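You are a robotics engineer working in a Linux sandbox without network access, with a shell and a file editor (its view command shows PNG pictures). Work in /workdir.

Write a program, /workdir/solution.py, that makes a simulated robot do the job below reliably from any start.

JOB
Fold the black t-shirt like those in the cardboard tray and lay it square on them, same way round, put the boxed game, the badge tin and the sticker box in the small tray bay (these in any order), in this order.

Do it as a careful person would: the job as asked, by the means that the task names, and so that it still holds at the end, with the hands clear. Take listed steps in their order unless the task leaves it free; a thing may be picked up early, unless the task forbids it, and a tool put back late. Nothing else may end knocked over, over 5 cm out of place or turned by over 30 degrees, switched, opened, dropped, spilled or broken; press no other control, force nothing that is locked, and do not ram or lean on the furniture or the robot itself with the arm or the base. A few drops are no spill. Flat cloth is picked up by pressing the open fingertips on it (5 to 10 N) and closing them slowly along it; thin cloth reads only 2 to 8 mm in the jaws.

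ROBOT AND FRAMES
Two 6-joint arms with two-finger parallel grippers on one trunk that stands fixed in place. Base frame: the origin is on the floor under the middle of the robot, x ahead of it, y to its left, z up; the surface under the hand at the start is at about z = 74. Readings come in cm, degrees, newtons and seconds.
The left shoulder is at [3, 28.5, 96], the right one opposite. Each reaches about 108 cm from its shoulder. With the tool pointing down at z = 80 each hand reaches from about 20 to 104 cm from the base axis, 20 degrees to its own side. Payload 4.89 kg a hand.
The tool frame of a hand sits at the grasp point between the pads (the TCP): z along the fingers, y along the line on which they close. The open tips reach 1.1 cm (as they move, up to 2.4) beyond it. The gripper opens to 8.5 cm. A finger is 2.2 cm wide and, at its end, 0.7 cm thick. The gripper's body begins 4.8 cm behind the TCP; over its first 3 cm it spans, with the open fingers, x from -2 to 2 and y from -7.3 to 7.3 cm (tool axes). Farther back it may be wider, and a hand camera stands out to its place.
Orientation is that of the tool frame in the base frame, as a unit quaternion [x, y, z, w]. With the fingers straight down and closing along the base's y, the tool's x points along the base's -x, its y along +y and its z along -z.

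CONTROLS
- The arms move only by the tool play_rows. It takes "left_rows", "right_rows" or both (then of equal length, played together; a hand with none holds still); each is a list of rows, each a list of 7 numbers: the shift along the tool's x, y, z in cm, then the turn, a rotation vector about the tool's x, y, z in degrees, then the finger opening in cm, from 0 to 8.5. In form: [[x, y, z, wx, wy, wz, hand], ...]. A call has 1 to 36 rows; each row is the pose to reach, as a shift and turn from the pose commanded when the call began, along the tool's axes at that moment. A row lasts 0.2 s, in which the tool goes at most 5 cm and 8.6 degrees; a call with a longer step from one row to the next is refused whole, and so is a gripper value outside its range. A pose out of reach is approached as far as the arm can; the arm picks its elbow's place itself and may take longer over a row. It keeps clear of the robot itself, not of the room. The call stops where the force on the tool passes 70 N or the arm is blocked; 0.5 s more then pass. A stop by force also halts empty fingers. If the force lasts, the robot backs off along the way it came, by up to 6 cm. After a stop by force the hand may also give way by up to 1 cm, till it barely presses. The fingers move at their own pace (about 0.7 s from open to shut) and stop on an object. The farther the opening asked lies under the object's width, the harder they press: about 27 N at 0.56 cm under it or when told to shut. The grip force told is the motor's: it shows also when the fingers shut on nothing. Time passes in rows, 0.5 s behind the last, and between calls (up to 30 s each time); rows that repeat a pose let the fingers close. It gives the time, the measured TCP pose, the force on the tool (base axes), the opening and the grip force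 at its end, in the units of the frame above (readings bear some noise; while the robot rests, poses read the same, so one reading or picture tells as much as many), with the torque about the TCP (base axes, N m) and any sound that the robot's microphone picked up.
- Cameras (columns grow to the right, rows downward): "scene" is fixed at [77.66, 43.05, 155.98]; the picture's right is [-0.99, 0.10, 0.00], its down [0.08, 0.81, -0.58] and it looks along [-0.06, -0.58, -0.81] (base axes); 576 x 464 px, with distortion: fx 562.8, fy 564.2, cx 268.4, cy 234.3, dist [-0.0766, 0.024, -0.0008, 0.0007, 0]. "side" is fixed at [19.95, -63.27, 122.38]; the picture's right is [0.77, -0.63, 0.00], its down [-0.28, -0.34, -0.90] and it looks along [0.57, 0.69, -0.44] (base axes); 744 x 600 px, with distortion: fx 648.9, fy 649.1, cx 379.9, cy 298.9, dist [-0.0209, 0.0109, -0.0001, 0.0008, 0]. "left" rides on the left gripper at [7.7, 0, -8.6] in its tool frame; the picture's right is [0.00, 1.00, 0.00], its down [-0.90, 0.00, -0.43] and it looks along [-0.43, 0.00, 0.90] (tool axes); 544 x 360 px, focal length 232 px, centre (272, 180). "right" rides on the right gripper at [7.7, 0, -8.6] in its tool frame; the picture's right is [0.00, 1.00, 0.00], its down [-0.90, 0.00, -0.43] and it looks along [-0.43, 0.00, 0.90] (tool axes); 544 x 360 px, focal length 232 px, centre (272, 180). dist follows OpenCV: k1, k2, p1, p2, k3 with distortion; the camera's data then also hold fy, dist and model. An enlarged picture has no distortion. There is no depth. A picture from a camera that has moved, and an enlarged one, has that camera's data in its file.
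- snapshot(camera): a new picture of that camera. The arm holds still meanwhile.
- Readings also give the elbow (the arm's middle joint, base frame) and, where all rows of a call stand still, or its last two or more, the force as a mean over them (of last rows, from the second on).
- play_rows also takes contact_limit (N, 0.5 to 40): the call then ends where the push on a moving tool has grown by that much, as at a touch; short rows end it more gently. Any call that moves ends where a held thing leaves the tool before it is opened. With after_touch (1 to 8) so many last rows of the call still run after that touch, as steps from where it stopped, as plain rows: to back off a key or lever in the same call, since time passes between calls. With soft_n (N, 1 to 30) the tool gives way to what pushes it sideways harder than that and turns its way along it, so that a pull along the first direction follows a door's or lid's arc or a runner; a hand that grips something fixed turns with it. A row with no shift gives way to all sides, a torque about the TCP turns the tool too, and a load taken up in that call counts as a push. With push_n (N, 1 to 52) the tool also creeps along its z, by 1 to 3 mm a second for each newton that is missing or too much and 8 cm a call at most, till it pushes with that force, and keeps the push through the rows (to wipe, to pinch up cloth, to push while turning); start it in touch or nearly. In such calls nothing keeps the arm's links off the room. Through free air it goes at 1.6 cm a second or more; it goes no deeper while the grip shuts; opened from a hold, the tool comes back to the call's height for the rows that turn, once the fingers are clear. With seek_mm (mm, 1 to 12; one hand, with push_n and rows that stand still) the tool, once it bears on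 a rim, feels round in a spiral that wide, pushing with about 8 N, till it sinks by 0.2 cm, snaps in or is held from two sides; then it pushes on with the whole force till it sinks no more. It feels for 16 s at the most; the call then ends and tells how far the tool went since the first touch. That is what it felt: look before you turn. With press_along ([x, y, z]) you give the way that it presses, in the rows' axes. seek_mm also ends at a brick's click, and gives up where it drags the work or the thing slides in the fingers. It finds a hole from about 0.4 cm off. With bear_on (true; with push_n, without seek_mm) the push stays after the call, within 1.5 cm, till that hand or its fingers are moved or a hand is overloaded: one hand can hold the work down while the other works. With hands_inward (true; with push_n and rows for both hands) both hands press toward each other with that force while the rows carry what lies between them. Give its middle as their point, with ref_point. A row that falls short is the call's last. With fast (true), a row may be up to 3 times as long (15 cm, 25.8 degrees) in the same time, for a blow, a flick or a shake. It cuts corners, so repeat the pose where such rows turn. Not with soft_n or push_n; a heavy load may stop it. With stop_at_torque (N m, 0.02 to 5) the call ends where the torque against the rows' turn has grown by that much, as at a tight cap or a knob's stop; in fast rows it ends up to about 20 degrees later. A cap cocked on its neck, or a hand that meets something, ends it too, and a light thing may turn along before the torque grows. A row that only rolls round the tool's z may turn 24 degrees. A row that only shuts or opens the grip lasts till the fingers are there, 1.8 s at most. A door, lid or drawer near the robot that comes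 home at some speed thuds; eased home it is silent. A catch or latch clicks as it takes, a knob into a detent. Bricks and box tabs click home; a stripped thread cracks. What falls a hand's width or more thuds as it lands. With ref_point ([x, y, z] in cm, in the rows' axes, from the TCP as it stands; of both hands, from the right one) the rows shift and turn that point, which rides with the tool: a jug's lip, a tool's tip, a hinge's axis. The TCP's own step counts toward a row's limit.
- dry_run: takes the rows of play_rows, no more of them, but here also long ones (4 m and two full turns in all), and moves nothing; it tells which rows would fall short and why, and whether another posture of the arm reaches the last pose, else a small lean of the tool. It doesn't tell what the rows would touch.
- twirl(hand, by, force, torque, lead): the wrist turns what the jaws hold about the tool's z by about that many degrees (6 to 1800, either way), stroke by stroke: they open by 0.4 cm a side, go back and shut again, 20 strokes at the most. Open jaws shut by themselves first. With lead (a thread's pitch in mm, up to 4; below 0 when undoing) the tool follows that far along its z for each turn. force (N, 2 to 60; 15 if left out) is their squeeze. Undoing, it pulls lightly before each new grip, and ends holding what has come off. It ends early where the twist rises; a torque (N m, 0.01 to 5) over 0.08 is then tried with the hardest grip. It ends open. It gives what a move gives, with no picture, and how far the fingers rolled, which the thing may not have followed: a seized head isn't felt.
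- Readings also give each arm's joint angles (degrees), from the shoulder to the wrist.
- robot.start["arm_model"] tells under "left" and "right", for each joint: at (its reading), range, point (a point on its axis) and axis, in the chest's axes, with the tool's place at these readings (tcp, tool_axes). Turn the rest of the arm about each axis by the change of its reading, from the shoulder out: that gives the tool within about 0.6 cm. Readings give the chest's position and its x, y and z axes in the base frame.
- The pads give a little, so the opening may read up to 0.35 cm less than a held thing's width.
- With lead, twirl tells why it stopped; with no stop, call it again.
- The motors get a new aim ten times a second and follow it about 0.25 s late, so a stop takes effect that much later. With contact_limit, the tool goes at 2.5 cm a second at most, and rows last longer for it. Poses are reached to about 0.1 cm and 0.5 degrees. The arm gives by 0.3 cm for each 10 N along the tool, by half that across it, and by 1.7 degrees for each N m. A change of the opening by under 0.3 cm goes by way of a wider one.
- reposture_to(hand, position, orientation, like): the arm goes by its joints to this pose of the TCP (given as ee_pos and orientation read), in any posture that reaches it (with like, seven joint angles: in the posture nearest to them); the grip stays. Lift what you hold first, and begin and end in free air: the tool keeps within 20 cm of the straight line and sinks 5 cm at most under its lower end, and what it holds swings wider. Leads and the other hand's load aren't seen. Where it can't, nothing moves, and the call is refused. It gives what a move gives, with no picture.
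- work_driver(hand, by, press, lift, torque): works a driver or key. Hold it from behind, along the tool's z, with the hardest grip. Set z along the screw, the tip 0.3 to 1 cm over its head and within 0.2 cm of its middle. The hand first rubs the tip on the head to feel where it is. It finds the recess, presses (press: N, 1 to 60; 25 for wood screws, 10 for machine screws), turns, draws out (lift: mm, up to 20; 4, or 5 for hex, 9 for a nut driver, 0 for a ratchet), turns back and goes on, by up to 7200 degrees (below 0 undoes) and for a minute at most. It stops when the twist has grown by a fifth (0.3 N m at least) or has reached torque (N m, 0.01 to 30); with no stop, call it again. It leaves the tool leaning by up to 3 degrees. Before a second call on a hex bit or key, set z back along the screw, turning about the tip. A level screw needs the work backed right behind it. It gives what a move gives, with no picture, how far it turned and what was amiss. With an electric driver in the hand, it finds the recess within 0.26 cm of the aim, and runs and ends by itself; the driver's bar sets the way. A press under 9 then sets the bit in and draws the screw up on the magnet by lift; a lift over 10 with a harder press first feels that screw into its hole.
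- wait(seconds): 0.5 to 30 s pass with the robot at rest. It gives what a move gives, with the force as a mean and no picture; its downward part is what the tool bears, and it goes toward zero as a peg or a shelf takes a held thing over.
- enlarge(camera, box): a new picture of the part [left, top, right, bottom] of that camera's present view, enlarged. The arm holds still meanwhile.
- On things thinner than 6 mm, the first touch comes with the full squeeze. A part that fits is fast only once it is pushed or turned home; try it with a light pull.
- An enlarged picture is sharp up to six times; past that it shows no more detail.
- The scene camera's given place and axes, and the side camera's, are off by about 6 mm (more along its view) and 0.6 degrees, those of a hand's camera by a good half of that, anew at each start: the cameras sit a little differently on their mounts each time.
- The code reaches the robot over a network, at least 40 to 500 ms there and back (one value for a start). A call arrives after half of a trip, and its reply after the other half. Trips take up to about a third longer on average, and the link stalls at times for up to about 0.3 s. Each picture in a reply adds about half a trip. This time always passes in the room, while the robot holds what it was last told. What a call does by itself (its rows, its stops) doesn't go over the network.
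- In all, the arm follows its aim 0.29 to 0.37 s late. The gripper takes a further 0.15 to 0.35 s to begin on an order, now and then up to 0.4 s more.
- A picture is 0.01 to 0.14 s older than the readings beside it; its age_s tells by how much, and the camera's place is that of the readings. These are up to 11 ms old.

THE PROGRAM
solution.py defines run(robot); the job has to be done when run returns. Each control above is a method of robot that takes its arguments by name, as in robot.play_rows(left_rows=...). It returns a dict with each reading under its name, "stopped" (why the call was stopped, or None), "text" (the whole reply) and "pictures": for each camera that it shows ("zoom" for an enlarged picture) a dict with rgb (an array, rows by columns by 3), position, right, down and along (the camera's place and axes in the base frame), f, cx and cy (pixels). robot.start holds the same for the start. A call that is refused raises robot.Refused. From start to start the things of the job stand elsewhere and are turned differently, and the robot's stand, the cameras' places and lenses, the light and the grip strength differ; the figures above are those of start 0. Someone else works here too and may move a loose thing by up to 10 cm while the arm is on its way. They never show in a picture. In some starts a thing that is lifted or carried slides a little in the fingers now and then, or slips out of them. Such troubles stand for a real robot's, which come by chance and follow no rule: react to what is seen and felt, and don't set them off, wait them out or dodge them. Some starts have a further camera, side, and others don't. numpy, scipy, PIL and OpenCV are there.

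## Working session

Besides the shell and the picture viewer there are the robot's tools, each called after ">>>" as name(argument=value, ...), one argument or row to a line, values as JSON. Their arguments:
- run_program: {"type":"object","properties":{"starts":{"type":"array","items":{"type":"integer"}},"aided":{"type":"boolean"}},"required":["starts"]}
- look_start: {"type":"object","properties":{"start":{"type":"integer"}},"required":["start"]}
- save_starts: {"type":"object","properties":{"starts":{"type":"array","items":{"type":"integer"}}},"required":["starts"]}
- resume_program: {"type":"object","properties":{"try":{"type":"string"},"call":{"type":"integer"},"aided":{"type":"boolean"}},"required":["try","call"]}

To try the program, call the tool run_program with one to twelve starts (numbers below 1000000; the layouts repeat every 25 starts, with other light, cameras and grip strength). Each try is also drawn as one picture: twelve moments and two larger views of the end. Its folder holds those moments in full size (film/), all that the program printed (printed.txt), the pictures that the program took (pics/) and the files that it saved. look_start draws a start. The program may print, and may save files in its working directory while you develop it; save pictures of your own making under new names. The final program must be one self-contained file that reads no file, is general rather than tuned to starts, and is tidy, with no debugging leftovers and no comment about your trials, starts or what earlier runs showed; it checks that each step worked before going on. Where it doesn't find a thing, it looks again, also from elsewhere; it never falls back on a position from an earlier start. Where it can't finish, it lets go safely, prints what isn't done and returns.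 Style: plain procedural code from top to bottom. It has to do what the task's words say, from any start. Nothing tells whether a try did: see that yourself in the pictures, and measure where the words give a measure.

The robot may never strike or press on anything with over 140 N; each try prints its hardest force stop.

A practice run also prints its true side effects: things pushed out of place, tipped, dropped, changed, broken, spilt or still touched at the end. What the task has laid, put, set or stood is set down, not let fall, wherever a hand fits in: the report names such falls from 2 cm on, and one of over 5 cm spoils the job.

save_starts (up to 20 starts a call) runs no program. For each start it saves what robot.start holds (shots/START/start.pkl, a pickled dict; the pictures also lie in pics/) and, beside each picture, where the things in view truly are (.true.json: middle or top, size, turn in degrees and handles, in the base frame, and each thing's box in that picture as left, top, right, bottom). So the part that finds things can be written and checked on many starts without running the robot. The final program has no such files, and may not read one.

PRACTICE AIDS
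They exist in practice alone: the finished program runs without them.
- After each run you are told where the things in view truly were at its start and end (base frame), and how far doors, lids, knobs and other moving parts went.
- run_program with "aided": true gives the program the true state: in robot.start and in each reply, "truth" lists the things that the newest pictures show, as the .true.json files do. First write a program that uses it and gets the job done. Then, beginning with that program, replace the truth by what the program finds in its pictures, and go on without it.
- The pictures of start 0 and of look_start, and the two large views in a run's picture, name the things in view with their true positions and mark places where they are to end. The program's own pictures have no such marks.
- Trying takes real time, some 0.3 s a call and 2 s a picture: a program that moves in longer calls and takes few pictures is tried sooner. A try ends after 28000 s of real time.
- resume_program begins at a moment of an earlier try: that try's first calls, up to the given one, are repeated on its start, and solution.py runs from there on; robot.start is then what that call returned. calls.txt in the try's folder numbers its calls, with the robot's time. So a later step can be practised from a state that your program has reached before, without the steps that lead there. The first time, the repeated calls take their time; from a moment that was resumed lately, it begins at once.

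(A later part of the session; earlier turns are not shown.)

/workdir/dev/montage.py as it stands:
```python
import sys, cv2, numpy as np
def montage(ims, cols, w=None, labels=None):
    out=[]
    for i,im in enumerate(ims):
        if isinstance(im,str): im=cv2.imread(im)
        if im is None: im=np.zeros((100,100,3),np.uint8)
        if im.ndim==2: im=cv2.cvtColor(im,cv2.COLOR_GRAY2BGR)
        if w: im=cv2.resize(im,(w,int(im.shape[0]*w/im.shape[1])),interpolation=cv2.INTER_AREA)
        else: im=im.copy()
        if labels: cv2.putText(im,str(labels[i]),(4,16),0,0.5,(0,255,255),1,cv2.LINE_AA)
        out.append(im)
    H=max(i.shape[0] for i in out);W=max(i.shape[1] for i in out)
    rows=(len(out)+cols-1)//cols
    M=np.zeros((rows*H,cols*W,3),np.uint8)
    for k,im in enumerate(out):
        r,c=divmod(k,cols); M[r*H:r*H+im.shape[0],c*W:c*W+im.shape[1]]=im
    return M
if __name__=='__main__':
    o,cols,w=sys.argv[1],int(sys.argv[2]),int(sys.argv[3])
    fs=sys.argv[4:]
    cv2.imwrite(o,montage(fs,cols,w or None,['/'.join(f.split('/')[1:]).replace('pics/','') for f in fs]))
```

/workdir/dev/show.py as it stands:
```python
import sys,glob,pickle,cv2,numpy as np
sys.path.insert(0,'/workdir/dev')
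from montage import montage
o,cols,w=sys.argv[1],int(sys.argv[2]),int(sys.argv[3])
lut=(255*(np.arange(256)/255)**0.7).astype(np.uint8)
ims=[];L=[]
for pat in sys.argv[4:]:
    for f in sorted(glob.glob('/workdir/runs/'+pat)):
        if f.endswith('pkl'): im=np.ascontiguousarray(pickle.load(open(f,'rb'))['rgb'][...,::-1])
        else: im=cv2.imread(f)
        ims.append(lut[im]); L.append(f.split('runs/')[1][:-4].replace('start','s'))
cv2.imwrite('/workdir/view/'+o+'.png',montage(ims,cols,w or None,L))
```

View /workdir/view/out.png

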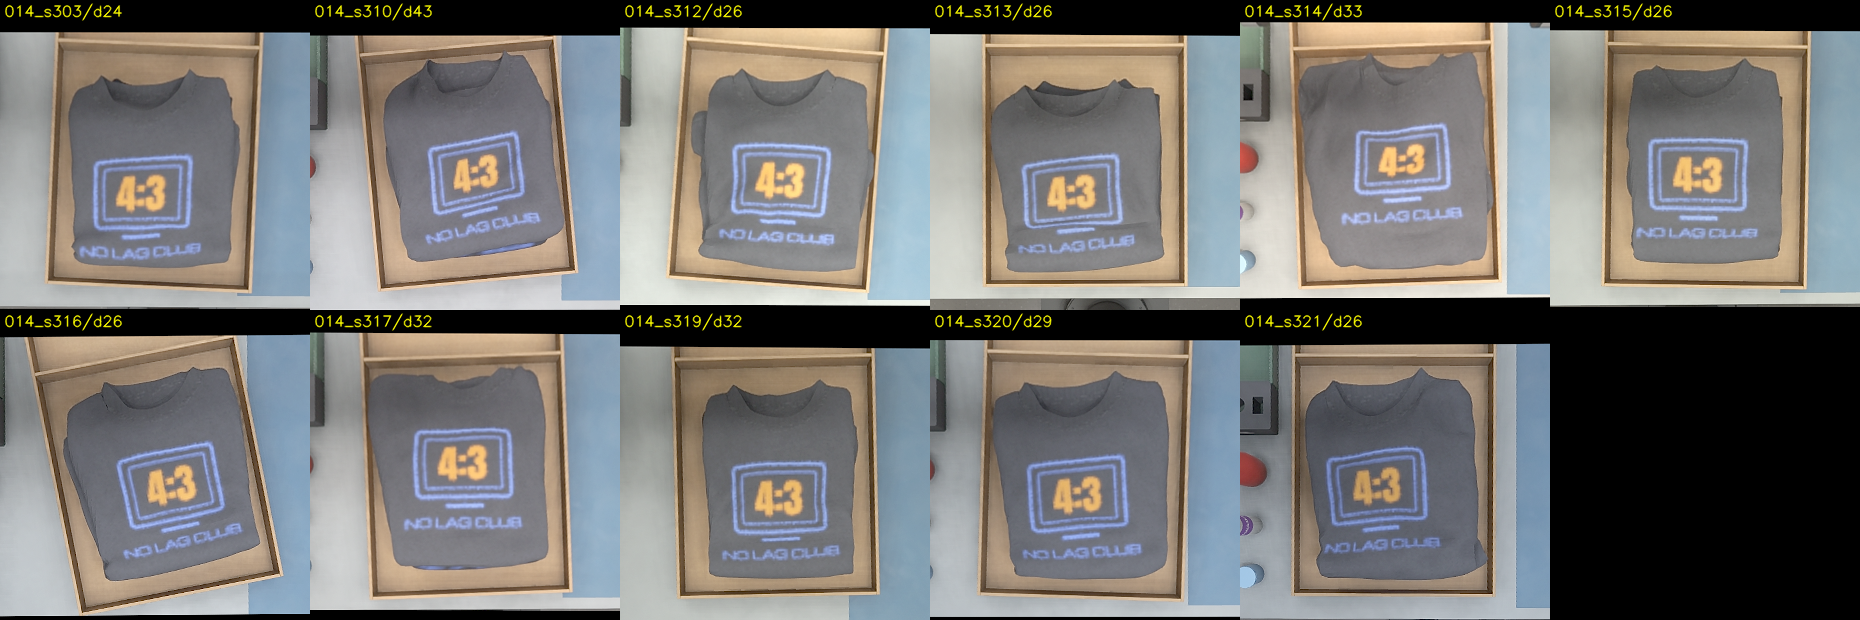

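```bash
cd /workdir && for s in 308 310; do echo == $s; grep -v '^PIC\|^bare' runs/014_start$s/log.txt | grep -B9 -m1 TROUBLE | sed 's/real=[0-9]* //' | cut -c1-420; done
```

```text
== 308
[pinch] t=122.4 n=10 r:[58.6, -24.8, 0.2] e0.7 F[-0.8, 1.4, 4.5] w0.27 g35.4 
[carry] t=123.9 n=4 r:[61.3, -30.5, 0.9] e0.4 F[1.0, -0.2, 1.7] w0.27 g35.4 
[let_go] t=126.2 n=5 r:[61.4, -31.8, 8.5] e0.1 F[0.9, 0.2, 0.3] w2.56 g0.1 
[go_to] t=129.2 n=7 r:[42.3, -33.8, 62.0] e0.3 F[-1.1, 0.5, -0.5] w8.48 g0.1 
edges [8.5, 8.7, 8.4, 7.8, 7.8, 7.5, 6.9, 6.4, 6.3, 6.2]
far end left 43.6 6.2 7.7 [40.9, 4.85] 6.0
far end right 43.9 6.2 7.7 [41.2, -6.35] 6.0
[go_to] t=132.3 n=9 l:[63.0, -30.4, 7.1] e0.2 F[-0.1, 0.0, -0.1] w4.69 g0.0 r:[64.3, -41.7, 6.8] e0.3 F[0.1, -0.3, 0.1] w4.65 g0.2 
[pinch] t=135.0 n=3 l:[63.8, -30.7, 4.0] e3.0 F[-8.1, 2.8, 47.0] w4.88 g5.8 r:[64.5, -41.5, 1.1] e0.1 F[0.2, -0.1, 0.3] w4.65 g0.1 
TROUBLE the hands did not get down to the cloth
== 310
[pinch] t=87.9 n=3 r:[63.5, -47.8, 1.3] e0.4 F[-0.1, 0.7, 0.2] w3.5 g0.0 
[pinch] t=91.3 n=10 r:[63.4, -46.2, 0.2] e1.0 F[-0.8, -1.7, 5.5] w0.35 g44.0 
[carry] t=92.8 n=4 r:[65.6, -41.4, 0.9] e0.3 F[0.0, 0.9, 1.0] w0.35 g44.0 
[let_go] t=95.0 n=5 r:[65.7, -40.0, 8.4] e0.2 F[-0.6, 1.3, -0.3] w2.54 g0.0 
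[go_to] t=97.3 n=7 r:[42.0, -43.3, 62.4] e1.0 F[0.1, -0.4, -0.3] w8.51 g0.1 
edges [6.7, 6.9, 7.0, 6.9, 6.8, 6.7, 6.5, 6.5, 6.2, 6.1]
fold 1 [11.5, 19.1] None
[go_to] t=99.8 n=8 r:[33.2, -19.2, 8.9] e0.5 F[0.4, 0.7, -0.7] w3.49 g0.1 
[pinch] t=101.3 n=3 r:[34.1, -18.3, 2.3] e1.5 F[-15.4, 4.5, 40.1] w3.67 g7.0 
TROUBLE the hands did not get down to the cloth
```

```bash
cd /workdir && python3 dev/plan.py 8 230 '014_start308/d*look_with.pkl' 2>&1 | tail -3; ls runs/014_start308 | head -60 | tr '\n' ' '
```

```text
            ~~~~~~^^^^^^^^^^^^^^^^^^
  File "<string>", line 49, in placed
TypeError: 'NoneType' object is not subscriptable
calls.txt d01_find_mat.pkl d02_look_with.pkl d03_look_with.pkl d04_<genexpr>.pkl d05_<genexpr>.pkl d06_look_with.pkl d07_<genexpr>.pkl d08_<genexpr>.pkl d09_look_with.pkl d10_<genexpr>.pkl d11_look_with.pkl d12_<genexpr>.pkl d13_look_with.pkl d14_<genexpr>.pkl d15_look_with.pkl d16_<genexpr>.pkl d17_look_with.pkl d18_<genexpr>.pkl d19_<genexpr>.pkl d20_look_with.pkl d21_<genexpr>.pkl d22_<genexpr>.pkl d23_look_with.pkl d24_<genexpr>.pkl d25_<genexpr>.pkl d26_look_with.pkl d27_<genexpr>.pkl d28_<genexpr>.pkl d29_look_with.pkl d30_<genexpr>.pkl d31_look_with.pkl d32_<genexpr>.pkl d33_<genexpr>.pkl d34_look_with.pkl d35_<genexpr>.pkl d36_<genexpr>.pkl d37_look_with.pkl d38_<genexpr>.pkl d39_<genexpr>.pkl film film.png log.txt pics printed.txt solution.py 
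```

```bash
cd /workdir && python3 dev/show.py out 3 620 '014_start308/d09*' '014_start308/d17*' '014_start308/d18*' '014_start310/d09*' '014_start310/d13*' '014_start310/d14*' && ls view/out*
```

```text
view/out.png
```

View /workdir/view/out.png

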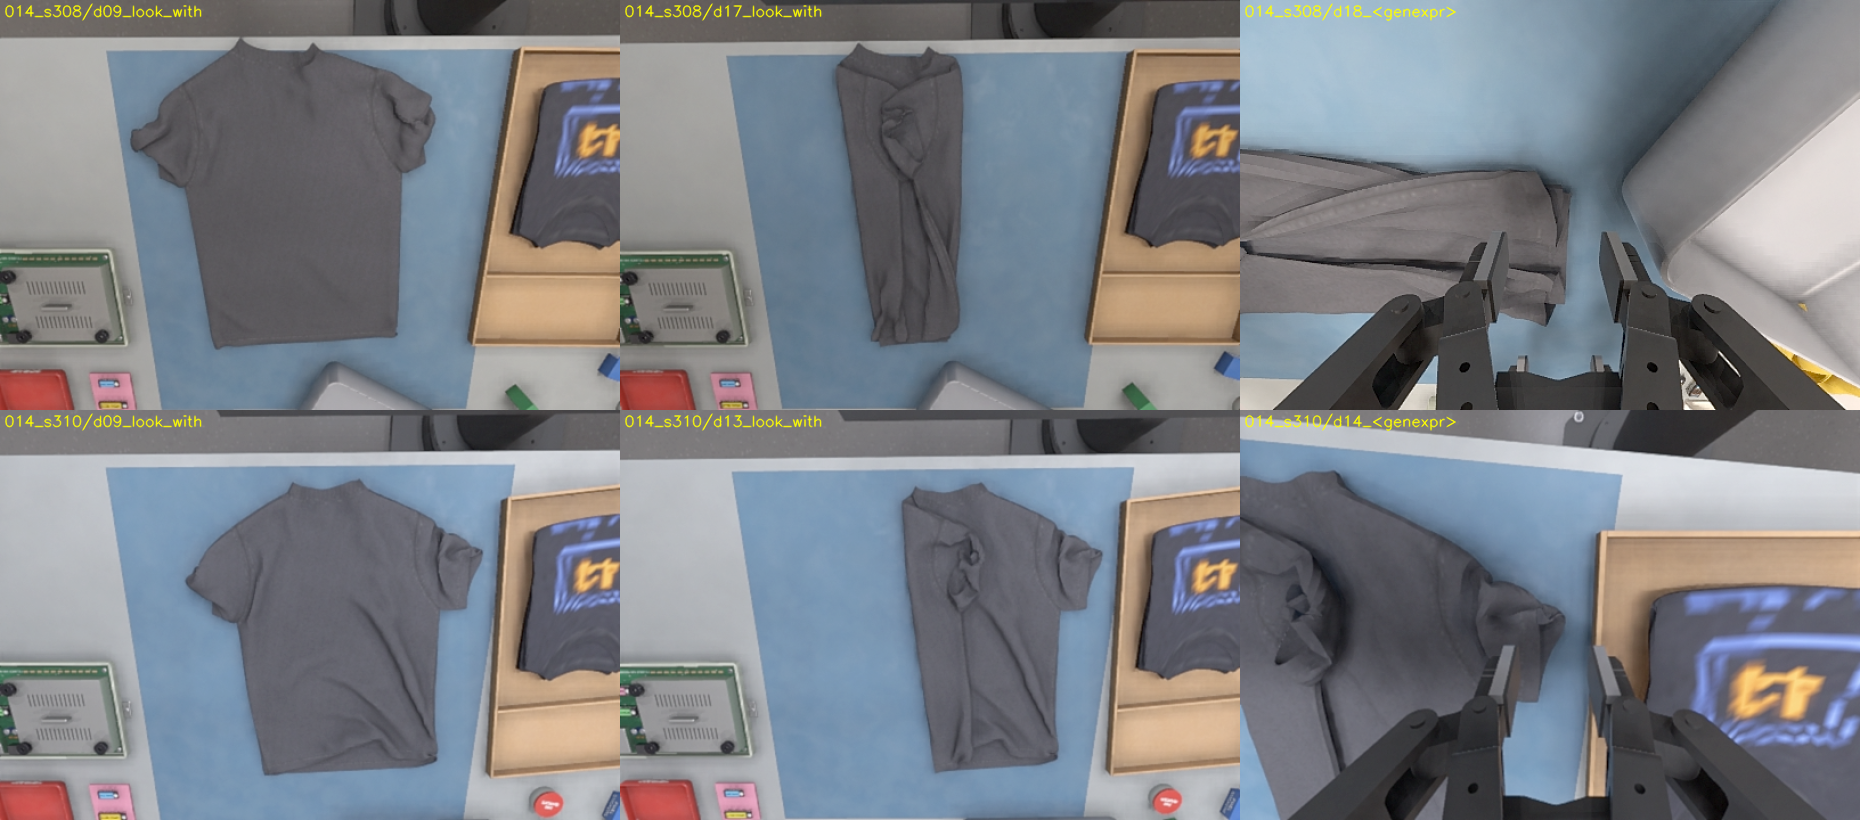

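```bash
cd /workdir && python3 - <<'E'
import json,glob,numpy as np
T={}
for f in glob.glob('shots/*/pics/*.true.json')+glob.glob('shots/*/*.true.json'):
    s=int(f.split('/')[1])%25
    j=json.load(open(f)); j=j if isinstance(j,list) else j.get('things',j)
    for t in j: T.setdefault(s,{})[t['name']]=t
print(T[8].get('grey washing tub'))
for s in sorted(T):
    t=T[s].get('grey washing tub'); tr=T[s].get('stall tray'); cc=T[s].get('air blower')
    if t:
        a=np.radians(t['yaw']); R=np.array([[np.cos(a),np.sin(a)],[-np.sin(a),np.cos(a)]])
        c=np.array(t['centre'][:2])+np.array([(1,1),(1,-1),(-1,-1),(-1,1)])*t['size'][:2]/2@R
        c=c[np.argsort(c[:,0])[:2]]
    print(s, t and np.round(c,1).tolist(), tr and (tr['centre'][:2],tr['yaw']), cc and np.round(np.array(cc['centre'][:2])-(45,19.5),1))
import pickle; pickle.dump(T,open('dev/layouts.pkl','wb'))
E
grep -v '^PIC\|^bare' runs/014_start308/log.txt | sed -n '14,34p' | sed 's/real=[0-9]* //' | cut -c1-220
```

```text
{'name': 'grey washing tub', 'centre': [84.6, -23.2, 78.2], 'size': [30.0, 23.0, 8.5], 'yaw': -119.0, 'tilt': 0, 'foot_top_z': [74.0, 82.5], 'box': [0, 183, 95, 306]}
0 None ([50.3, -0.6], -88.0) [0. 5.]
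1 None ([45.5, 4.3], -93.0) [-5. 10.]
2 [[81.0, -32.9], [81.0, -2.9]] ([45.5, 4.1], -85.0) [-5.  5.]
3 None ([44.6, 5.3], -92.0) [-5. 10.]
4 None ([59.4, 19.9], -87.0) [ 5. 20.]
5 [[80.7, -31.0], [80.7, -1.0]] ([44.1, 10.7], -88.0) [-5. 10.]
6 [[72.9, -29.0], [77.6, 0.6]] ([45.9, 7.4], -97.0) [-5. 10.]
7 [[84.5, -11.6], [85.1, -41.6]] None [0. 0.]
8 [[67.3, -30.7], [81.8, -4.5]] ([43.4, 5.8], -91.0) [-5. 10.]
9 [[79.7, -0.0], [81.3, -30.0]] ([43.7, 10.9], -88.0) [-5. 10.]
10 None ([45.9, -2.2], -85.0) [-5.  0.]
11 [[75.0, -37.3], [77.1, -7.3]] ([44.2, 2.5], -93.0) [-5.  5.]
12 None ([55.5, 16.4], -94.0) [ 5. 20.]
13 None ([48.7, 6.9], -90.0) [ 0. 15.]
14 [[74.5, -35.1], [77.6, -5.3]] ([44.8, 9.6], -88.0) [-5. 10.]
15 None ([44.4, -5.9], -91.0) [-5.  0.]
16 None ([51.5, 7.4], -79.0) [ 0. 10.]
17 [[77.8, -9.4], [78.4, -39.4]] ([44.0, 2.5], -88.0) [-5.  5.]
18 [[80.6, -26.1], [81.2, 3.9]] ([48.3, 4.3], -92.0) [-5. 10.]
19 None ([53.3, -5.7], -89.0) [0. 0.]
20 None ([49.6, 12.9], -92.0) [ 0. 15.]
21 None ([55.1, 20.9], -90.0) [ 5. 20.]
22 None ([50.3, 12.5], -90.0) [ 0. 15.]
23 None ([49.7, -1.9], -88.0) [0. 0.]
24 None ([50.4, 1.8], -85.0) [0. 5.]
[spread_out] t=31.8 n=17 l:[29.0, -15.1, 39.7] e0.8 F[3.0, 1.0, -0.4] w0.31 g35.8 r:[72.6, -14.8, 40.2] e0.8 F[-2.5, 0.5, -0.7] w0.37 g35.8 stopped in row 17 (left hand): the force on the tool changed by as much as was a
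[carry] t=35.9 n=17 l:[31.0, -45.7, 1.5] e0.3 F[-0.9, 0.1, 0.2] w0.31 g36.0 r:[70.0, -46.4, 1.6] e0.5 F[-0.5, -0.6, 0.1] w0.37 g36.2 
[let_go] t=38.2 n=6 l:[30.9, -42.2, 9.1] e0.2 F[-0.4, 0.1, 0.3] w2.51 g0.2 r:[67.4, -45.3, 9.2] e0.3 F[-0.6, 0.5, -0.2] w2.55 g0.0 
[go_to] t=41.1 n=10 l:[44.5, 31.7, 35.4] e0.8 F[-0.6, 0.0, 0.1] w8.46 g0.0 r:[42.0, -33.7, 61.8] e0.3 F[0.4, -0.6, 0.1] w8.52 g0.2 
hem [45.32, -19.04, -81.22] 15.47 0.39 927.06
lettering 28.69 23.24 2.28
lay [32.17, -21.68] [58.77, -17.67] 26.9 [20.0, -37.0, 3.0] -95.56
[go_to] t=44.2 n=8 l:[31.7, -21.5, 10.3] e0.6 F[0.5, 0.3, 0.4] w4.02 g0.0 r:[58.8, -17.9, 10.5] e0.6 F[1.2, -0.7, 0.7] w4.03 g0.0 
[pinch] t=46.3 n=4 l:[32.4, -21.5, 0.7] e0.4 F[0.7, 0.4, 0.6] w4.02 g0.0 r:[58.7, -17.8, 0.7] e0.4 F[-0.6, 0.7, 0.3] w4.03 g0.0 
[pinch] t=50.4 n=10 l:[32.5, -21.6, 0.2] e0.3 F[0.6, -3.9, 7.5] w0.26 g28.5 r:[58.8, -17.8, 0.2] e0.3 F[-1.4, -0.4, 7.7] w0.24 g35.9 
[carry] t=56.0 n=24 l:[19.1, -23.1, 47.6] e0.5 F[0.3, -1.3, -0.4] w0.26 g27.5 r:[20.5, -50.9, 47.6] e0.5 F[0.3, 0.9, 0.4] w0.24 g36.0 
[carry] t=60.9 n=20 l:[62.0, -21.5, 1.2] e0.5 F[0.4, -0.5, -0.2] w0.26 g27.5 r:[63.7, -48.5, 1.1] e0.3 F[-0.8, 0.4, -0.3] w0.24 g35.8 
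[let_go] t=63.2 n=5 l:[63.2, -21.6, 8.6] e0.3 F[-0.5, -0.3, 0.1] w2.97 g0.0 r:[64.7, -48.4, 8.8] e0.2 F[-1.3, -0.1, 0.1] w3.06 g0.1 
[go_to] t=66.4 n=8 l:[44.3, 31.9, 35.9] e0.4 F[-0.4, 0.3, 0.4] w8.47 g0.0 r:[42.3, -34.2, 61.2] e0.9 F[-0.4, 0.8, 0.2] w8.54 g0.1 
hem [64.24, -35.11, 183.8] 15.71 0.16 1404.56
flat [20.63, -38.48, 4.42] 43.74 0.24 15.6 1404.56 -1.55
fold -1 [11.5, 18.9] None
[go_to] t=69.1 n=8 r:[33.8, -58.2, 9.7] e0.7 F[-1.0, -0.2, 0.0] w3.51 g0.0 
[pinch] t=71.5 n=3 r:[33.3, -57.7, 1.0] e0.5 F[0.3, 0.4, -0.7] w3.51 g0.0 
[pinch] t=74.6 n=10 r:[33.1, -56.2, 0.6] e0.3 F[-0.1, -2.7, 6.3] w0.52 g22.4 
[carry] t=78.0 n=13 r:[30.6, -35.8, 1.2] e0.3 F[0.5, -0.4, 2.2] w0.52 g22.8 
```

```bash
cd /workdir; python3 dev/plan.py 7 265 '014_start308/d[23]*look_with.pkl' '014_start310/d1[5-9]*look_with.pkl' '014_start310/d2*look_with.pkl' '014_start310/d30*look_with.pkl'; grep -v '^PIC\|^bare\|go_to\|^dry' runs/014_start308/log.txt | sed -n '/TROUBLE/,$p' | sed 's/real=[0-9]* //' | cut -c1-230
```

```text
TROUBLE the hands did not get down to the cloth
neck [20.65, -38.3, 180.02] 0.34
spread [62.81, -31.91] [22.69, -43.34] [51.4, -15.0] 15.9 12.0 33.0
[pinch] t=146.0 n=5 l:[62.7, -31.8, 1.2] e0.3 F[-0.4, -0.4, 0.6] w4.03 g0.0 r:[22.3, -43.1, 1.2] e0.4 F[0.0, 0.8, 0.2] w4.0 g0.1 
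[pinch] t=154.6 n=10 l:[62.7, -32.0, 0.6] e0.4 F[-1.1, 1.4, 5.7] w0.6 g8.8 r:[22.2, -43.2, 0.8] e0.3 F[-0.2, -1.7, 6.9] w0.2 g35.9 
[pinch] t=157.1 n=4 l:[62.7, -31.9, 0.7] e0.2 F[-0.6, 0.8, 4.3] w0.4 g35.6 
[carry] t=163.5 n=28 l:[37.3, -14.8, 39.7] e0.4 F[0.3, -0.2, 0.0] w0.4 g35.6 r:[65.2, -15.3, 39.8] e0.4 F[-0.3, -0.9, -0.1] w0.2 g36.7 
[spread_out] t=167.8 n=18 l:[29.4, -14.9, 39.8] e0.2 F[1.4, -0.1, 0.3] w0.4 g35.5 r:[74.5, -14.8, 40.2] e0.3 F[-1.9, -0.3, -0.7] w0.2 g36.2 
[carry] t=172.8 n=17 l:[31.1, -45.7, 1.2] e0.5 F[-0.4, 1.1, 0.3] w0.4 g35.9 r:[71.2, -45.8, 1.7] e0.3 F[-0.6, 0.0, 0.6] w0.2 g35.9 
[let_go] t=176.2 n=6 l:[31.1, -42.2, 8.8] e0.3 F[-0.4, 0.2, 0.3] w2.5 g0.1 r:[68.7, -45.1, 9.2] e0.2 F[0.1, -0.2, 1.2] w2.48 g0.2 
neck [43.32, -43.37, 102.45] 0.29
spread [56.25, -29.32] [30.25, -46.43] [51.4, -15.0] 33.34 0.0 15.0
[pinch] t=184.5 n=5 l:[56.5, -29.7, 0.9] e0.4 F[0.1, 0.2, 1.2] w3.94 g0.1 r:[30.2, -46.5, 1.0] e0.1 F[0.3, 0.8, 0.8] w4.03 g0.0 
[pinch] t=193.7 n=10 l:[56.6, -29.7, 0.3] e0.4 F[-0.8, -1.7, 6.8] w0.56 g6.8 r:[30.1, -46.4, 0.5] e0.4 F[-2.0, 0.1, 8.6] w0.71 g6.5 
[pinch] t=196.0 n=4 l:[56.6, -29.7, 0.4] e0.2 F[0.6, -2.5, 5.6] w0.54 g6.1 r:[30.1, -46.6, 0.6] e0.2 F[0.0, 0.8, 2.4] w0.71 g4.6 
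[carry] t=201.8 n=25 l:[37.4, -15.1, 39.8] e0.2 F[0.6, 0.8, -0.3] w0.47 g4.5 r:[65.5, -14.9, 39.9] e0.2 F[-0.2, -0.8, -0.8] w0.45 g35.5 
[spread_out] t=204.1 n=17 l:[34.7, -15.0, 39.8] e5.3 F[0.9, 0.2, -1.3] w0.47 g4.8 r:[68.6, -15.0, 40.0] e5.5 F[-3.3, -0.3, 0.0] w0.45 g36.1 stopped in row 8 (left hand): the force on the tool changed by as much as was asked; the c
[carry] t=208.4 n=17 l:[36.6, -46.0, 1.5] e0.3 F[0.6, 0.9, 0.3] w0.47 g4.2 r:[66.3, -45.9, 1.5] e0.5 F[0.0, 1.2, 2.4] w0.45 g35.5 
[let_go] t=210.8 n=6 l:[36.9, -42.4, 9.0] e0.3 F[0.5, 0.5, 0.1] w2.48 g0.0 r:[64.0, -45.1, 8.8] e0.3 F[0.4, 0.2, -0.3] w2.52 g0.1 
neck [30.69, -29.38, 176.01] 0.09
spread [41.69, -21.22] [36.31, -46.78] [51.4, -15.0] 78.11 0.0 3.0
[pinch] t=222.2 n=5 l:[42.2, -21.2, 1.0] e0.6 F[-0.1, -1.0, 0.0] w4.03 g0.1 r:[36.7, -46.6, 0.6] e0.6 F[1.0, 0.6, 1.2] w4.03 g0.3 
[pinch] t=231.0 n=10 l:[42.3, -21.2, 0.3] e0.5 F[-0.7, -0.7, 6.1] w0.6 g4.7 r:[36.7, -46.5, 0.4] e0.1 F[-0.2, -0.6, 7.6] w0.47 g35.6 
[pinch] t=233.0 n=4 l:[42.4, -21.1, 0.3] e0.2 F[1.4, -0.5, 1.4] w0.36 g35.6 
[carry] t=237.3 n=18 l:[37.6, -14.9, 40.0] e0.2 F[0.7, -0.5, -0.8] w0.33 g36.4 r:[65.4, -15.1, 39.6] e0.4 F[-0.1, -0.6, -0.6] w0.42 g35.8 
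[spread_out] t=239.5 n=17 l:[35.1, -15.0, 39.9] e5.5 F[1.7, -0.3, -0.2] w0.34 g35.5 r:[68.0, -15.0, 40.0] e6.0 F[-1.6, -0.4, -0.7] w0.42 g35.2 stopped in row 8 (left hand): the force on the tool changed by as much as was asked; th
[carry] t=243.7 n=17 l:[37.4, -45.9, 1.5] e0.1 F[0.3, -0.4, 0.5] w0.33 g35.4 r:[65.6, -46.0, 1.5] e0.2 F[-0.2, -0.3, 0.4] w0.42 g35.9 
[let_go] t=246.2 n=6 l:[37.2, -44.8, 5.9] e4.1 F[-2.2, 0.5, 1.2] w2.51 g0.0 r:[64.7, -45.6, 5.8] e3.7 F[-1.5, 1.9, 1.6] w2.57 g0.1 stops so far: 1 | stopped in row 6 (left hand): the arm was blocked (arm near the other arm); the c
neck [30.36, -18.72, 207.66] 0.34
spread [30.54, -8.08] [66.96, -45.67] [51.4, -15.0] 134.08 0.0 0.0
neck [54.52, -45.92, 89.34] 0.36
spread [65.79, -13.4] [37.96, -46.85] [51.4, -15.0] 50.23 0.0 0.0
[pinch] t=261.8 n=5 l:[66.0, -13.5, 1.8] e0.8 F[-1.0, -0.3, 0.5] w4.01 g0.0 r:[37.8, -46.6, 0.8] e0.4 F[0.5, 1.0, -0.1] w4.01 g0.1 stops so far: 1
[pinch] t=268.3 n=10 l:[66.0, -13.5, 0.2] e1.4 F[-2.0, 2.0, 8.0] w0.37 g36.3 r:[37.9, -46.6, 0.2] e0.4 F[-1.1, -1.5, 6.0] w0.4 g35.9 stops so far: 1
[carry] t=273.3 n=21 l:[37.4, -14.6, 39.6] e0.6 F[-0.6, 0.5, -0.2] w0.31 g35.6 r:[65.8, -14.8, 39.5] e0.7 F[0.2, -0.2, -1.0] w0.35 g35.6 stops so far: 1
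[spread_out] t=277.2 n=16 l:[29.4, -14.7, 39.7] e0.2 F[0.2, -1.5, 0.3] w0.31 g35.6 r:[74.2, -15.3, 40.1] e0.3 F[-1.8, -0.1, -1.3] w0.35 g36.1 stops so far: 1
[carry] t=281.4 n=17 l:[31.6, -45.8, 1.6] e0.2 F[0.1, 1.1, 0.0] w0.31 g35.9 r:[71.1, -45.8, 1.5] e0.3 F[0.8, 0.7, 0.5] w0.35 g35.4 stops so far: 1
[let_go] t=283.7 n=6 l:[31.5, -42.0, 9.2] e0.1 F[0.2, 0.0, -0.2] w2.51 g0.0 r:[68.7, -45.1, 9.2] e0.2 F[0.4, -0.6, -0.3] w2.45 g0.0 stops so far: 1
neck [70.06, -32.71, 34.71] 0.22
spread [65.16, -29.18] [31.59, -46.32] [51.4, -15.0] 27.04 9.0 12.0
[pinch] t=292.9 n=5 l:[65.7, -29.7, 4.1] e3.1 F[-9.1, 9.7, 53.2] w4.18 g4.6 r:[31.7, -46.3, 0.9] e0.2 F[-0.6, 0.3, 1.3] w3.98 g0.3 stops so far: 1
TROUBLE the hands did not get down to the cloth
neck [70.0, -32.6, 35.0] 0.21
right hand would fall short: row 7 (row 7
spread [34.98, -37.98] [72.77, -43.77] [51.4, -15.0] 171.28 12.0 0.0
[pinch] t=305.9 n=5 l:[35.0, -38.1, 1.1] e0.2 F[0.0, 0.1, 0.9] w3.95 g0.1 r:[72.8, -44.1, 1.2] e0.4 F[-0.1, 0.0, 0.3] w4.01 g0.2 stops so far: 1
[pinch] t=314.2 n=10 l:[35.3, -38.3, 0.4] e0.6 F[-0.3, 2.0, 5.7] w0.33 g6.3 r:[72.9, -44.1, 0.4] e0.6 F[-0.8, -2.5, 5.5] w0.68 g5.9 stops so far: 1
[pinch] t=316.8 n=4 l:[35.3, -38.2, 0.4] e0.2 F[-0.6, 0.0, 3.8] w0.24 g35.9 r:[72.9, -44.0, 0.4] e0.2 F[-0.6, -1.3, 3.6] w0.68 g4.9 stops so far: 1
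[carry] t=318.3 n=13 l:[35.1, -38.0, 13.5] e35.6 F[0.1, 0.3, 0.4] w0.24 g36.3 r:[72.6, -44.2, 13.5] e40.1 F[-0.8, -0.1, 0.1] w0.62 g4.8 left hand out of reach, approached as far as the arm can: row 4 (row 4: the arm would meet the
TROUBLE the arm did not get there
[put_cloth_down] t=319.2 n=15 l:[34.6, -37.7, 13.4] e15.9 F[0.0, 1.0, -1.2] w0.24 g35.8 r:[70.4, -42.4, 13.3] e14.8 F[0.0, -0.1, -1.3] w0.62 g5.2 left hand out of reach, approached as far as the arm can: row 1 (row 1: the arm woul
[let_go] t=321.7 n=5 l:[34.2, -37.3, 19.3] e1.9 F[-0.6, 0.1, 0.2] w4.03 g0.1 r:[70.6, -42.4, 21.1] e0.2 F[0.0, 0.2, 0.3] w4.06 g0.2 left hand out of reach, approached as far as the arm can: row 5 (row 5: the arm would meet the oth
```

View /workdir/view/out.png

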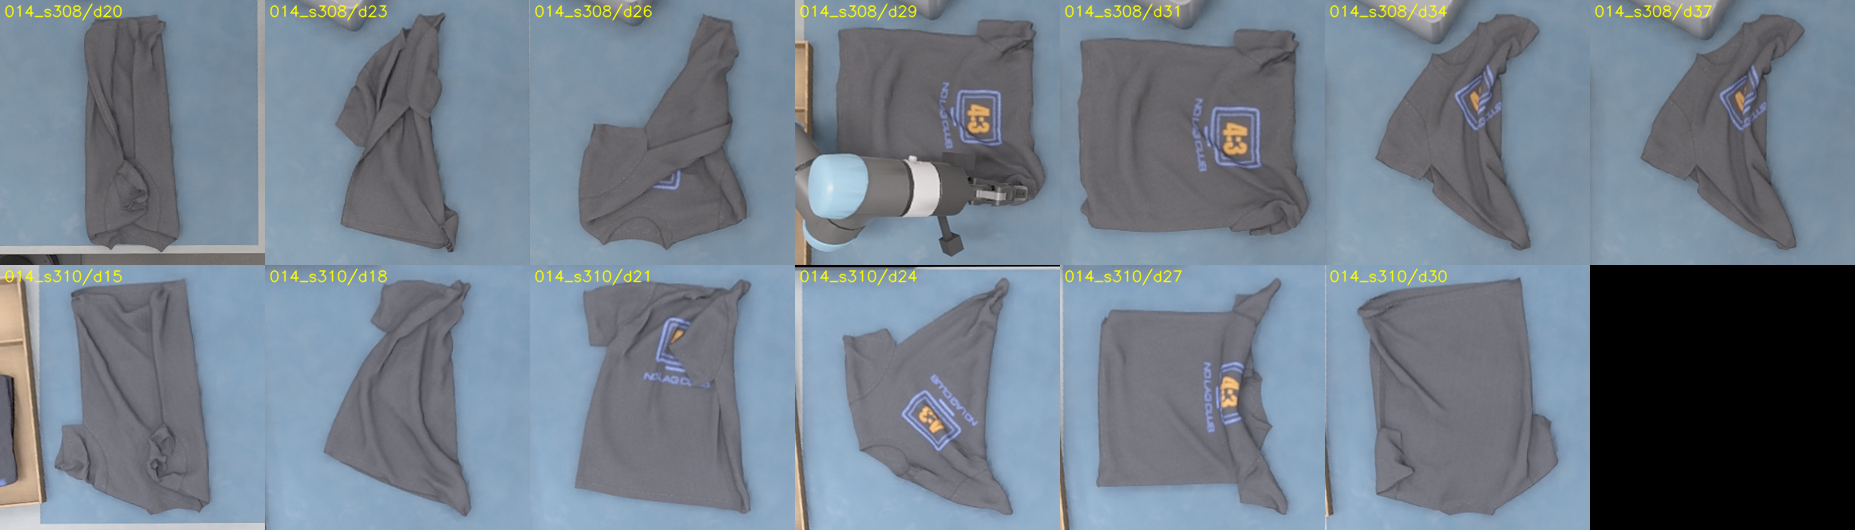

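```bash
cd /workdir && python3 dev/plan.py 7 265 '014_start314/d0[3-9]*look_with.pkl' '014_start314/d[12]*look_with.pkl' '014_start310/d3[1-9]*look_with.pkl' '014_start310/d40*look_with.pkl' '014_start320/d0[6-9]*look_with.pkl' '014_start319/d0[6-9]*look_with.pkl'; grep -v '^PIC\|^bare\|go_to\|^dry\|let_go' runs/014_start314/log.txt | sed -n '/^flat/,/^end/p' | sed 's/real=[0-9]* //' | cut -c1-200
```

```text
flat [25.33, -37.7, -2.45] 42.42 0.34 12.8 1205.56 -1.69
lay [67.29, -27.38] [66.82, -51.48] 24.11 [22.25, -37.88, 0.0] 1.11
[pinch] t=80.1 n=4 l:[67.3, -27.5, 0.8] e0.2 F[-0.3, 0.3, -0.5] w4.06 g0.0 r:[66.7, -51.2, 0.9] e0.3 F[0.4, -0.4, 0.4] w3.99 g0.1 
[pinch] t=88.4 n=10 l:[67.4, -27.6, 0.4] e0.3 F[-3.0, 0.3, 6.1] w0.19 g13.6 r:[66.7, -51.2, 0.3] e0.5 F[-2.8, -0.9, 7.1] w0.3 g16.0 
[pinch] t=91.1 n=4 l:[67.4, -27.5, 0.4] e0.2 F[-1.6, -1.3, 3.3] w0.19 g34.9 
[carry] t=95.9 n=20 l:[22.1, -25.7, 47.9] e0.3 F[-0.6, -0.9, 1.3] w0.19 g34.5 r:[22.1, -50.1, 47.7] e0.4 F[-0.9, 0.4, -0.2] w0.23 g15.8 
[lay_by_hem] t=97.5 n=4 l:[22.3, -24.6, 47.9] e0.1 F[0.5, -1.8, -0.6] w0.19 g34.7 r:[22.5, -51.1, 48.1] e0.2 F[-0.2, 1.0, -1.1] w0.23 g15.6 
[carry] t=102.4 n=20 l:[65.2, -24.4, 1.0] e0.2 F[-1.4, -0.5, 0.6] w0.19 g34.6 r:[65.0, -51.3, 0.8] e0.2 F[-0.6, -0.1, 0.3] w0.23 g15.5 
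hem [66.54, -39.23, 177.16] 14.56 0.41 1242.75
flat [23.24, -38.25, -1.31] 43.31 0.4 13.6 1242.75 -2.0
fold -1 [11.5, 17.3] None
[pinch] t=112.7 n=3 r:[34.4, -57.4, 1.1] e0.1 F[-0.1, 0.2, 0.7] w3.53 g0.0 
[pinch] t=115.9 n=10 r:[34.5, -55.8, 0.5] e0.4 F[-0.8, -2.3, 6.0] w0.22 g7.0 
[pinch] t=118.3 n=4 r:[34.4, -55.7, 0.5] e0.2 F[0.4, -1.2, 2.3] w0.19 g34.5 
[carry] t=121.1 n=10 r:[33.5, -38.2, 1.3] e0.2 F[1.1, 0.3, -0.2] w0.19 g34.6 
edges [8.7, 8.4, 8.3, 8.2, 8.1, 8.0, 7.9, 10.3, 12.2, 11.7]
fold -1 [39.0, 10.3] (np.float64(40.80795217333929), 4.8999999999999995)
[pinch] t=131.0 n=3 r:[62.1, -50.7, 1.1] e0.4 F[0.8, 0.4, -0.1] w3.54 g0.1 
[pinch] t=134.2 n=10 r:[62.3, -49.2, 0.2] e0.8 F[-0.4, -2.3, 4.3] w0.34 g11.0 
[pinch] t=136.2 n=4 r:[62.3, -49.0, 0.3] e0.2 F[-0.1, -0.4, 1.4] w0.36 g3.7 
[carry] t=137.8 n=4 r:[64.0, -44.1, 1.1] e0.1 F[0.2, -0.5, 0.5] w0.36 g4.3 
edges [8.7, 8.4, 8.3, 8.2, 8.1, 8.0, 7.7, 7.4, 7.5, 7.1]
fold 1 [11.5, 13.2] None
[pinch] t=148.0 n=3 r:[35.0, -24.1, 1.1] e0.4 F[-0.6, 0.3, 0.1] w3.47 g0.0 
[pinch] t=151.2 n=10 r:[35.0, -25.4, 0.5] e0.4 F[-0.3, 2.9, 6.1] w0.4 g10.5 
[pinch] t=153.2 n=4 r:[35.0, -25.6, 0.6] e0.2 F[0.6, 0.4, 2.4] w0.38 g35.1 
[carry] t=155.1 n=6 r:[33.4, -34.4, 1.2] e0.3 F[-0.4, 0.3, 1.6] w0.38 g34.8 
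edges [9.1, 9.3, 8.8, 8.7, 8.5, 8.6, 8.2, 8.1, 7.9, 7.7]
far end left 43.2 7.7 7.2 [40.3, 5.85] 12.0
far end right 43.1 7.7 7.2 [40.4, -5.35] 6.0
[pinch] t=165.7 n=3 l:[65.9, -32.5, 1.0] e0.3 F[0.6, 0.9, -0.9] w4.73 g0.0 r:[65.8, -44.7, 1.0] e0.2 F[0.1, 0.8, -0.1] w4.72 g0.1 
[pinch] t=169.0 n=10 l:[64.2, -33.4, 0.6] e0.2 F[1.5, 1.7, 6.0] w0.35 g12.4 r:[63.9, -44.5, 0.3] e0.4 F[3.2, -0.8, 6.6] w0.0 g27.8 
[pinch] t=171.7 n=4 l:[64.2, -33.5, 0.6] e0.2 F[2.0, 0.2, 5.3] w0.29 g35.2 
far end left 42.5 7.3 6.4 [38.9, 6.05] 12.0
far end right 42.1 7.3 6.4 [38.7, -5.15] 6.0
[pinch] t=183.7 n=2 l:[64.5, -31.9, 1.0] e0.1 F[-0.5, 0.6, 0.6] w5.4 g0.1 r:[64.3, -44.1, 0.9] e0.3 F[-1.4, -0.1, 1.2] w5.42 g0.0 
[pinch] t=187.0 n=10 l:[62.6, -33.2, 0.5] e0.2 F[3.0, 1.3, 5.2] w0.26 g34.7 r:[62.1, -43.9, 0.3] e0.2 F[3.0, -0.8, 6.1] w0.04 g35.2 
far end left 40.5 6.5 5.9 [36.4, 5.9] 6.0
far end right 42.2 6.5 5.9 [38.1, -5.3] 6.0
[pinch] t=199.5 n=3 l:[62.2, -32.1, 0.9] e0.2 F[-0.1, -0.1, 1.0] w6.12 g0.1 r:[64.1, -44.5, 1.2] e0.2 F[-0.3, 0.6, -0.3] w6.12 g0.1 
[pinch] t=202.7 n=10 l:[59.9, -33.3, 0.3] e0.1 F[3.1, 0.1, 6.0] w0.23 g35.0 r:[61.5, -44.2, 0.3] e0.3 F[2.8, 0.0, 5.4] w0.21 g4.3 
[pinch] t=204.7 n=4 r:[61.4, -44.2, 0.3] e0.2 F[1.1, -0.6, 2.2] w0.17 g34.3 
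[carry] t=208.7 n=16 l:[33.4, -32.2, 1.7] e0.3 F[0.4, 0.4, 1.5] w0.23 g35.4 r:[31.6, -43.4, 1.9] e0.2 F[0.4, 0.4, 0.7] w0.17 g34.2 
stack [38.61, 8.66, 3.36] 20.92 17.18 346.06 77.06 
packet [35.47, -38.2, 2.04] 25.62 17.63 423.88
far end left 12.1 8.7 9.0 [9.0, 6.8] 3.0
far end right 12.1 8.7 9.0 [9.0, -7.1] 3.0
[pinch] t=221.0 n=2 l:[46.6, -31.2, 1.2] e0.3 F[0.9, 0.5, 1.3] w5.18 g0.6 r:[47.2, -44.9, 1.1] e0.1 F[-0.6, 0.3, 1.1] w5.25 g0.1 
[pinch] t=224.2 n=10 l:[44.4, -31.2, 0.9] e0.2 F[3.1, -0.4, 5.7] w0.51 g21.4 r:[45.0, -44.8, 0.8] e0.2 F[4.6, 0.9, 6.4] w0.63 g24.0 
[carry] t=230.5 n=27 l:[53.0, 16.2, 30.6] e0.3 F[-0.4, 0.6, 0.4] w0.49 g34.5 r:[53.5, 2.5, 30.5] e0.5 F[-1.0, 0.3, -0.2] w0.63 g23.2 
[carry] t=235.3 n=17 l:[28.6, 14.9, 6.0] e0.1 F[3.1, 0.5, 3.7] w0.49 g35.0 r:[29.6, 1.0, 6.2] e0.3 F[1.0, -0.2, 2.5] w0.63 g24.2 
end [38.61, 8.66, 3.36] [38.68, 9.23, 6.63] 25.16 21.23 7.88 87.44 [-1.38, 0.11]
```

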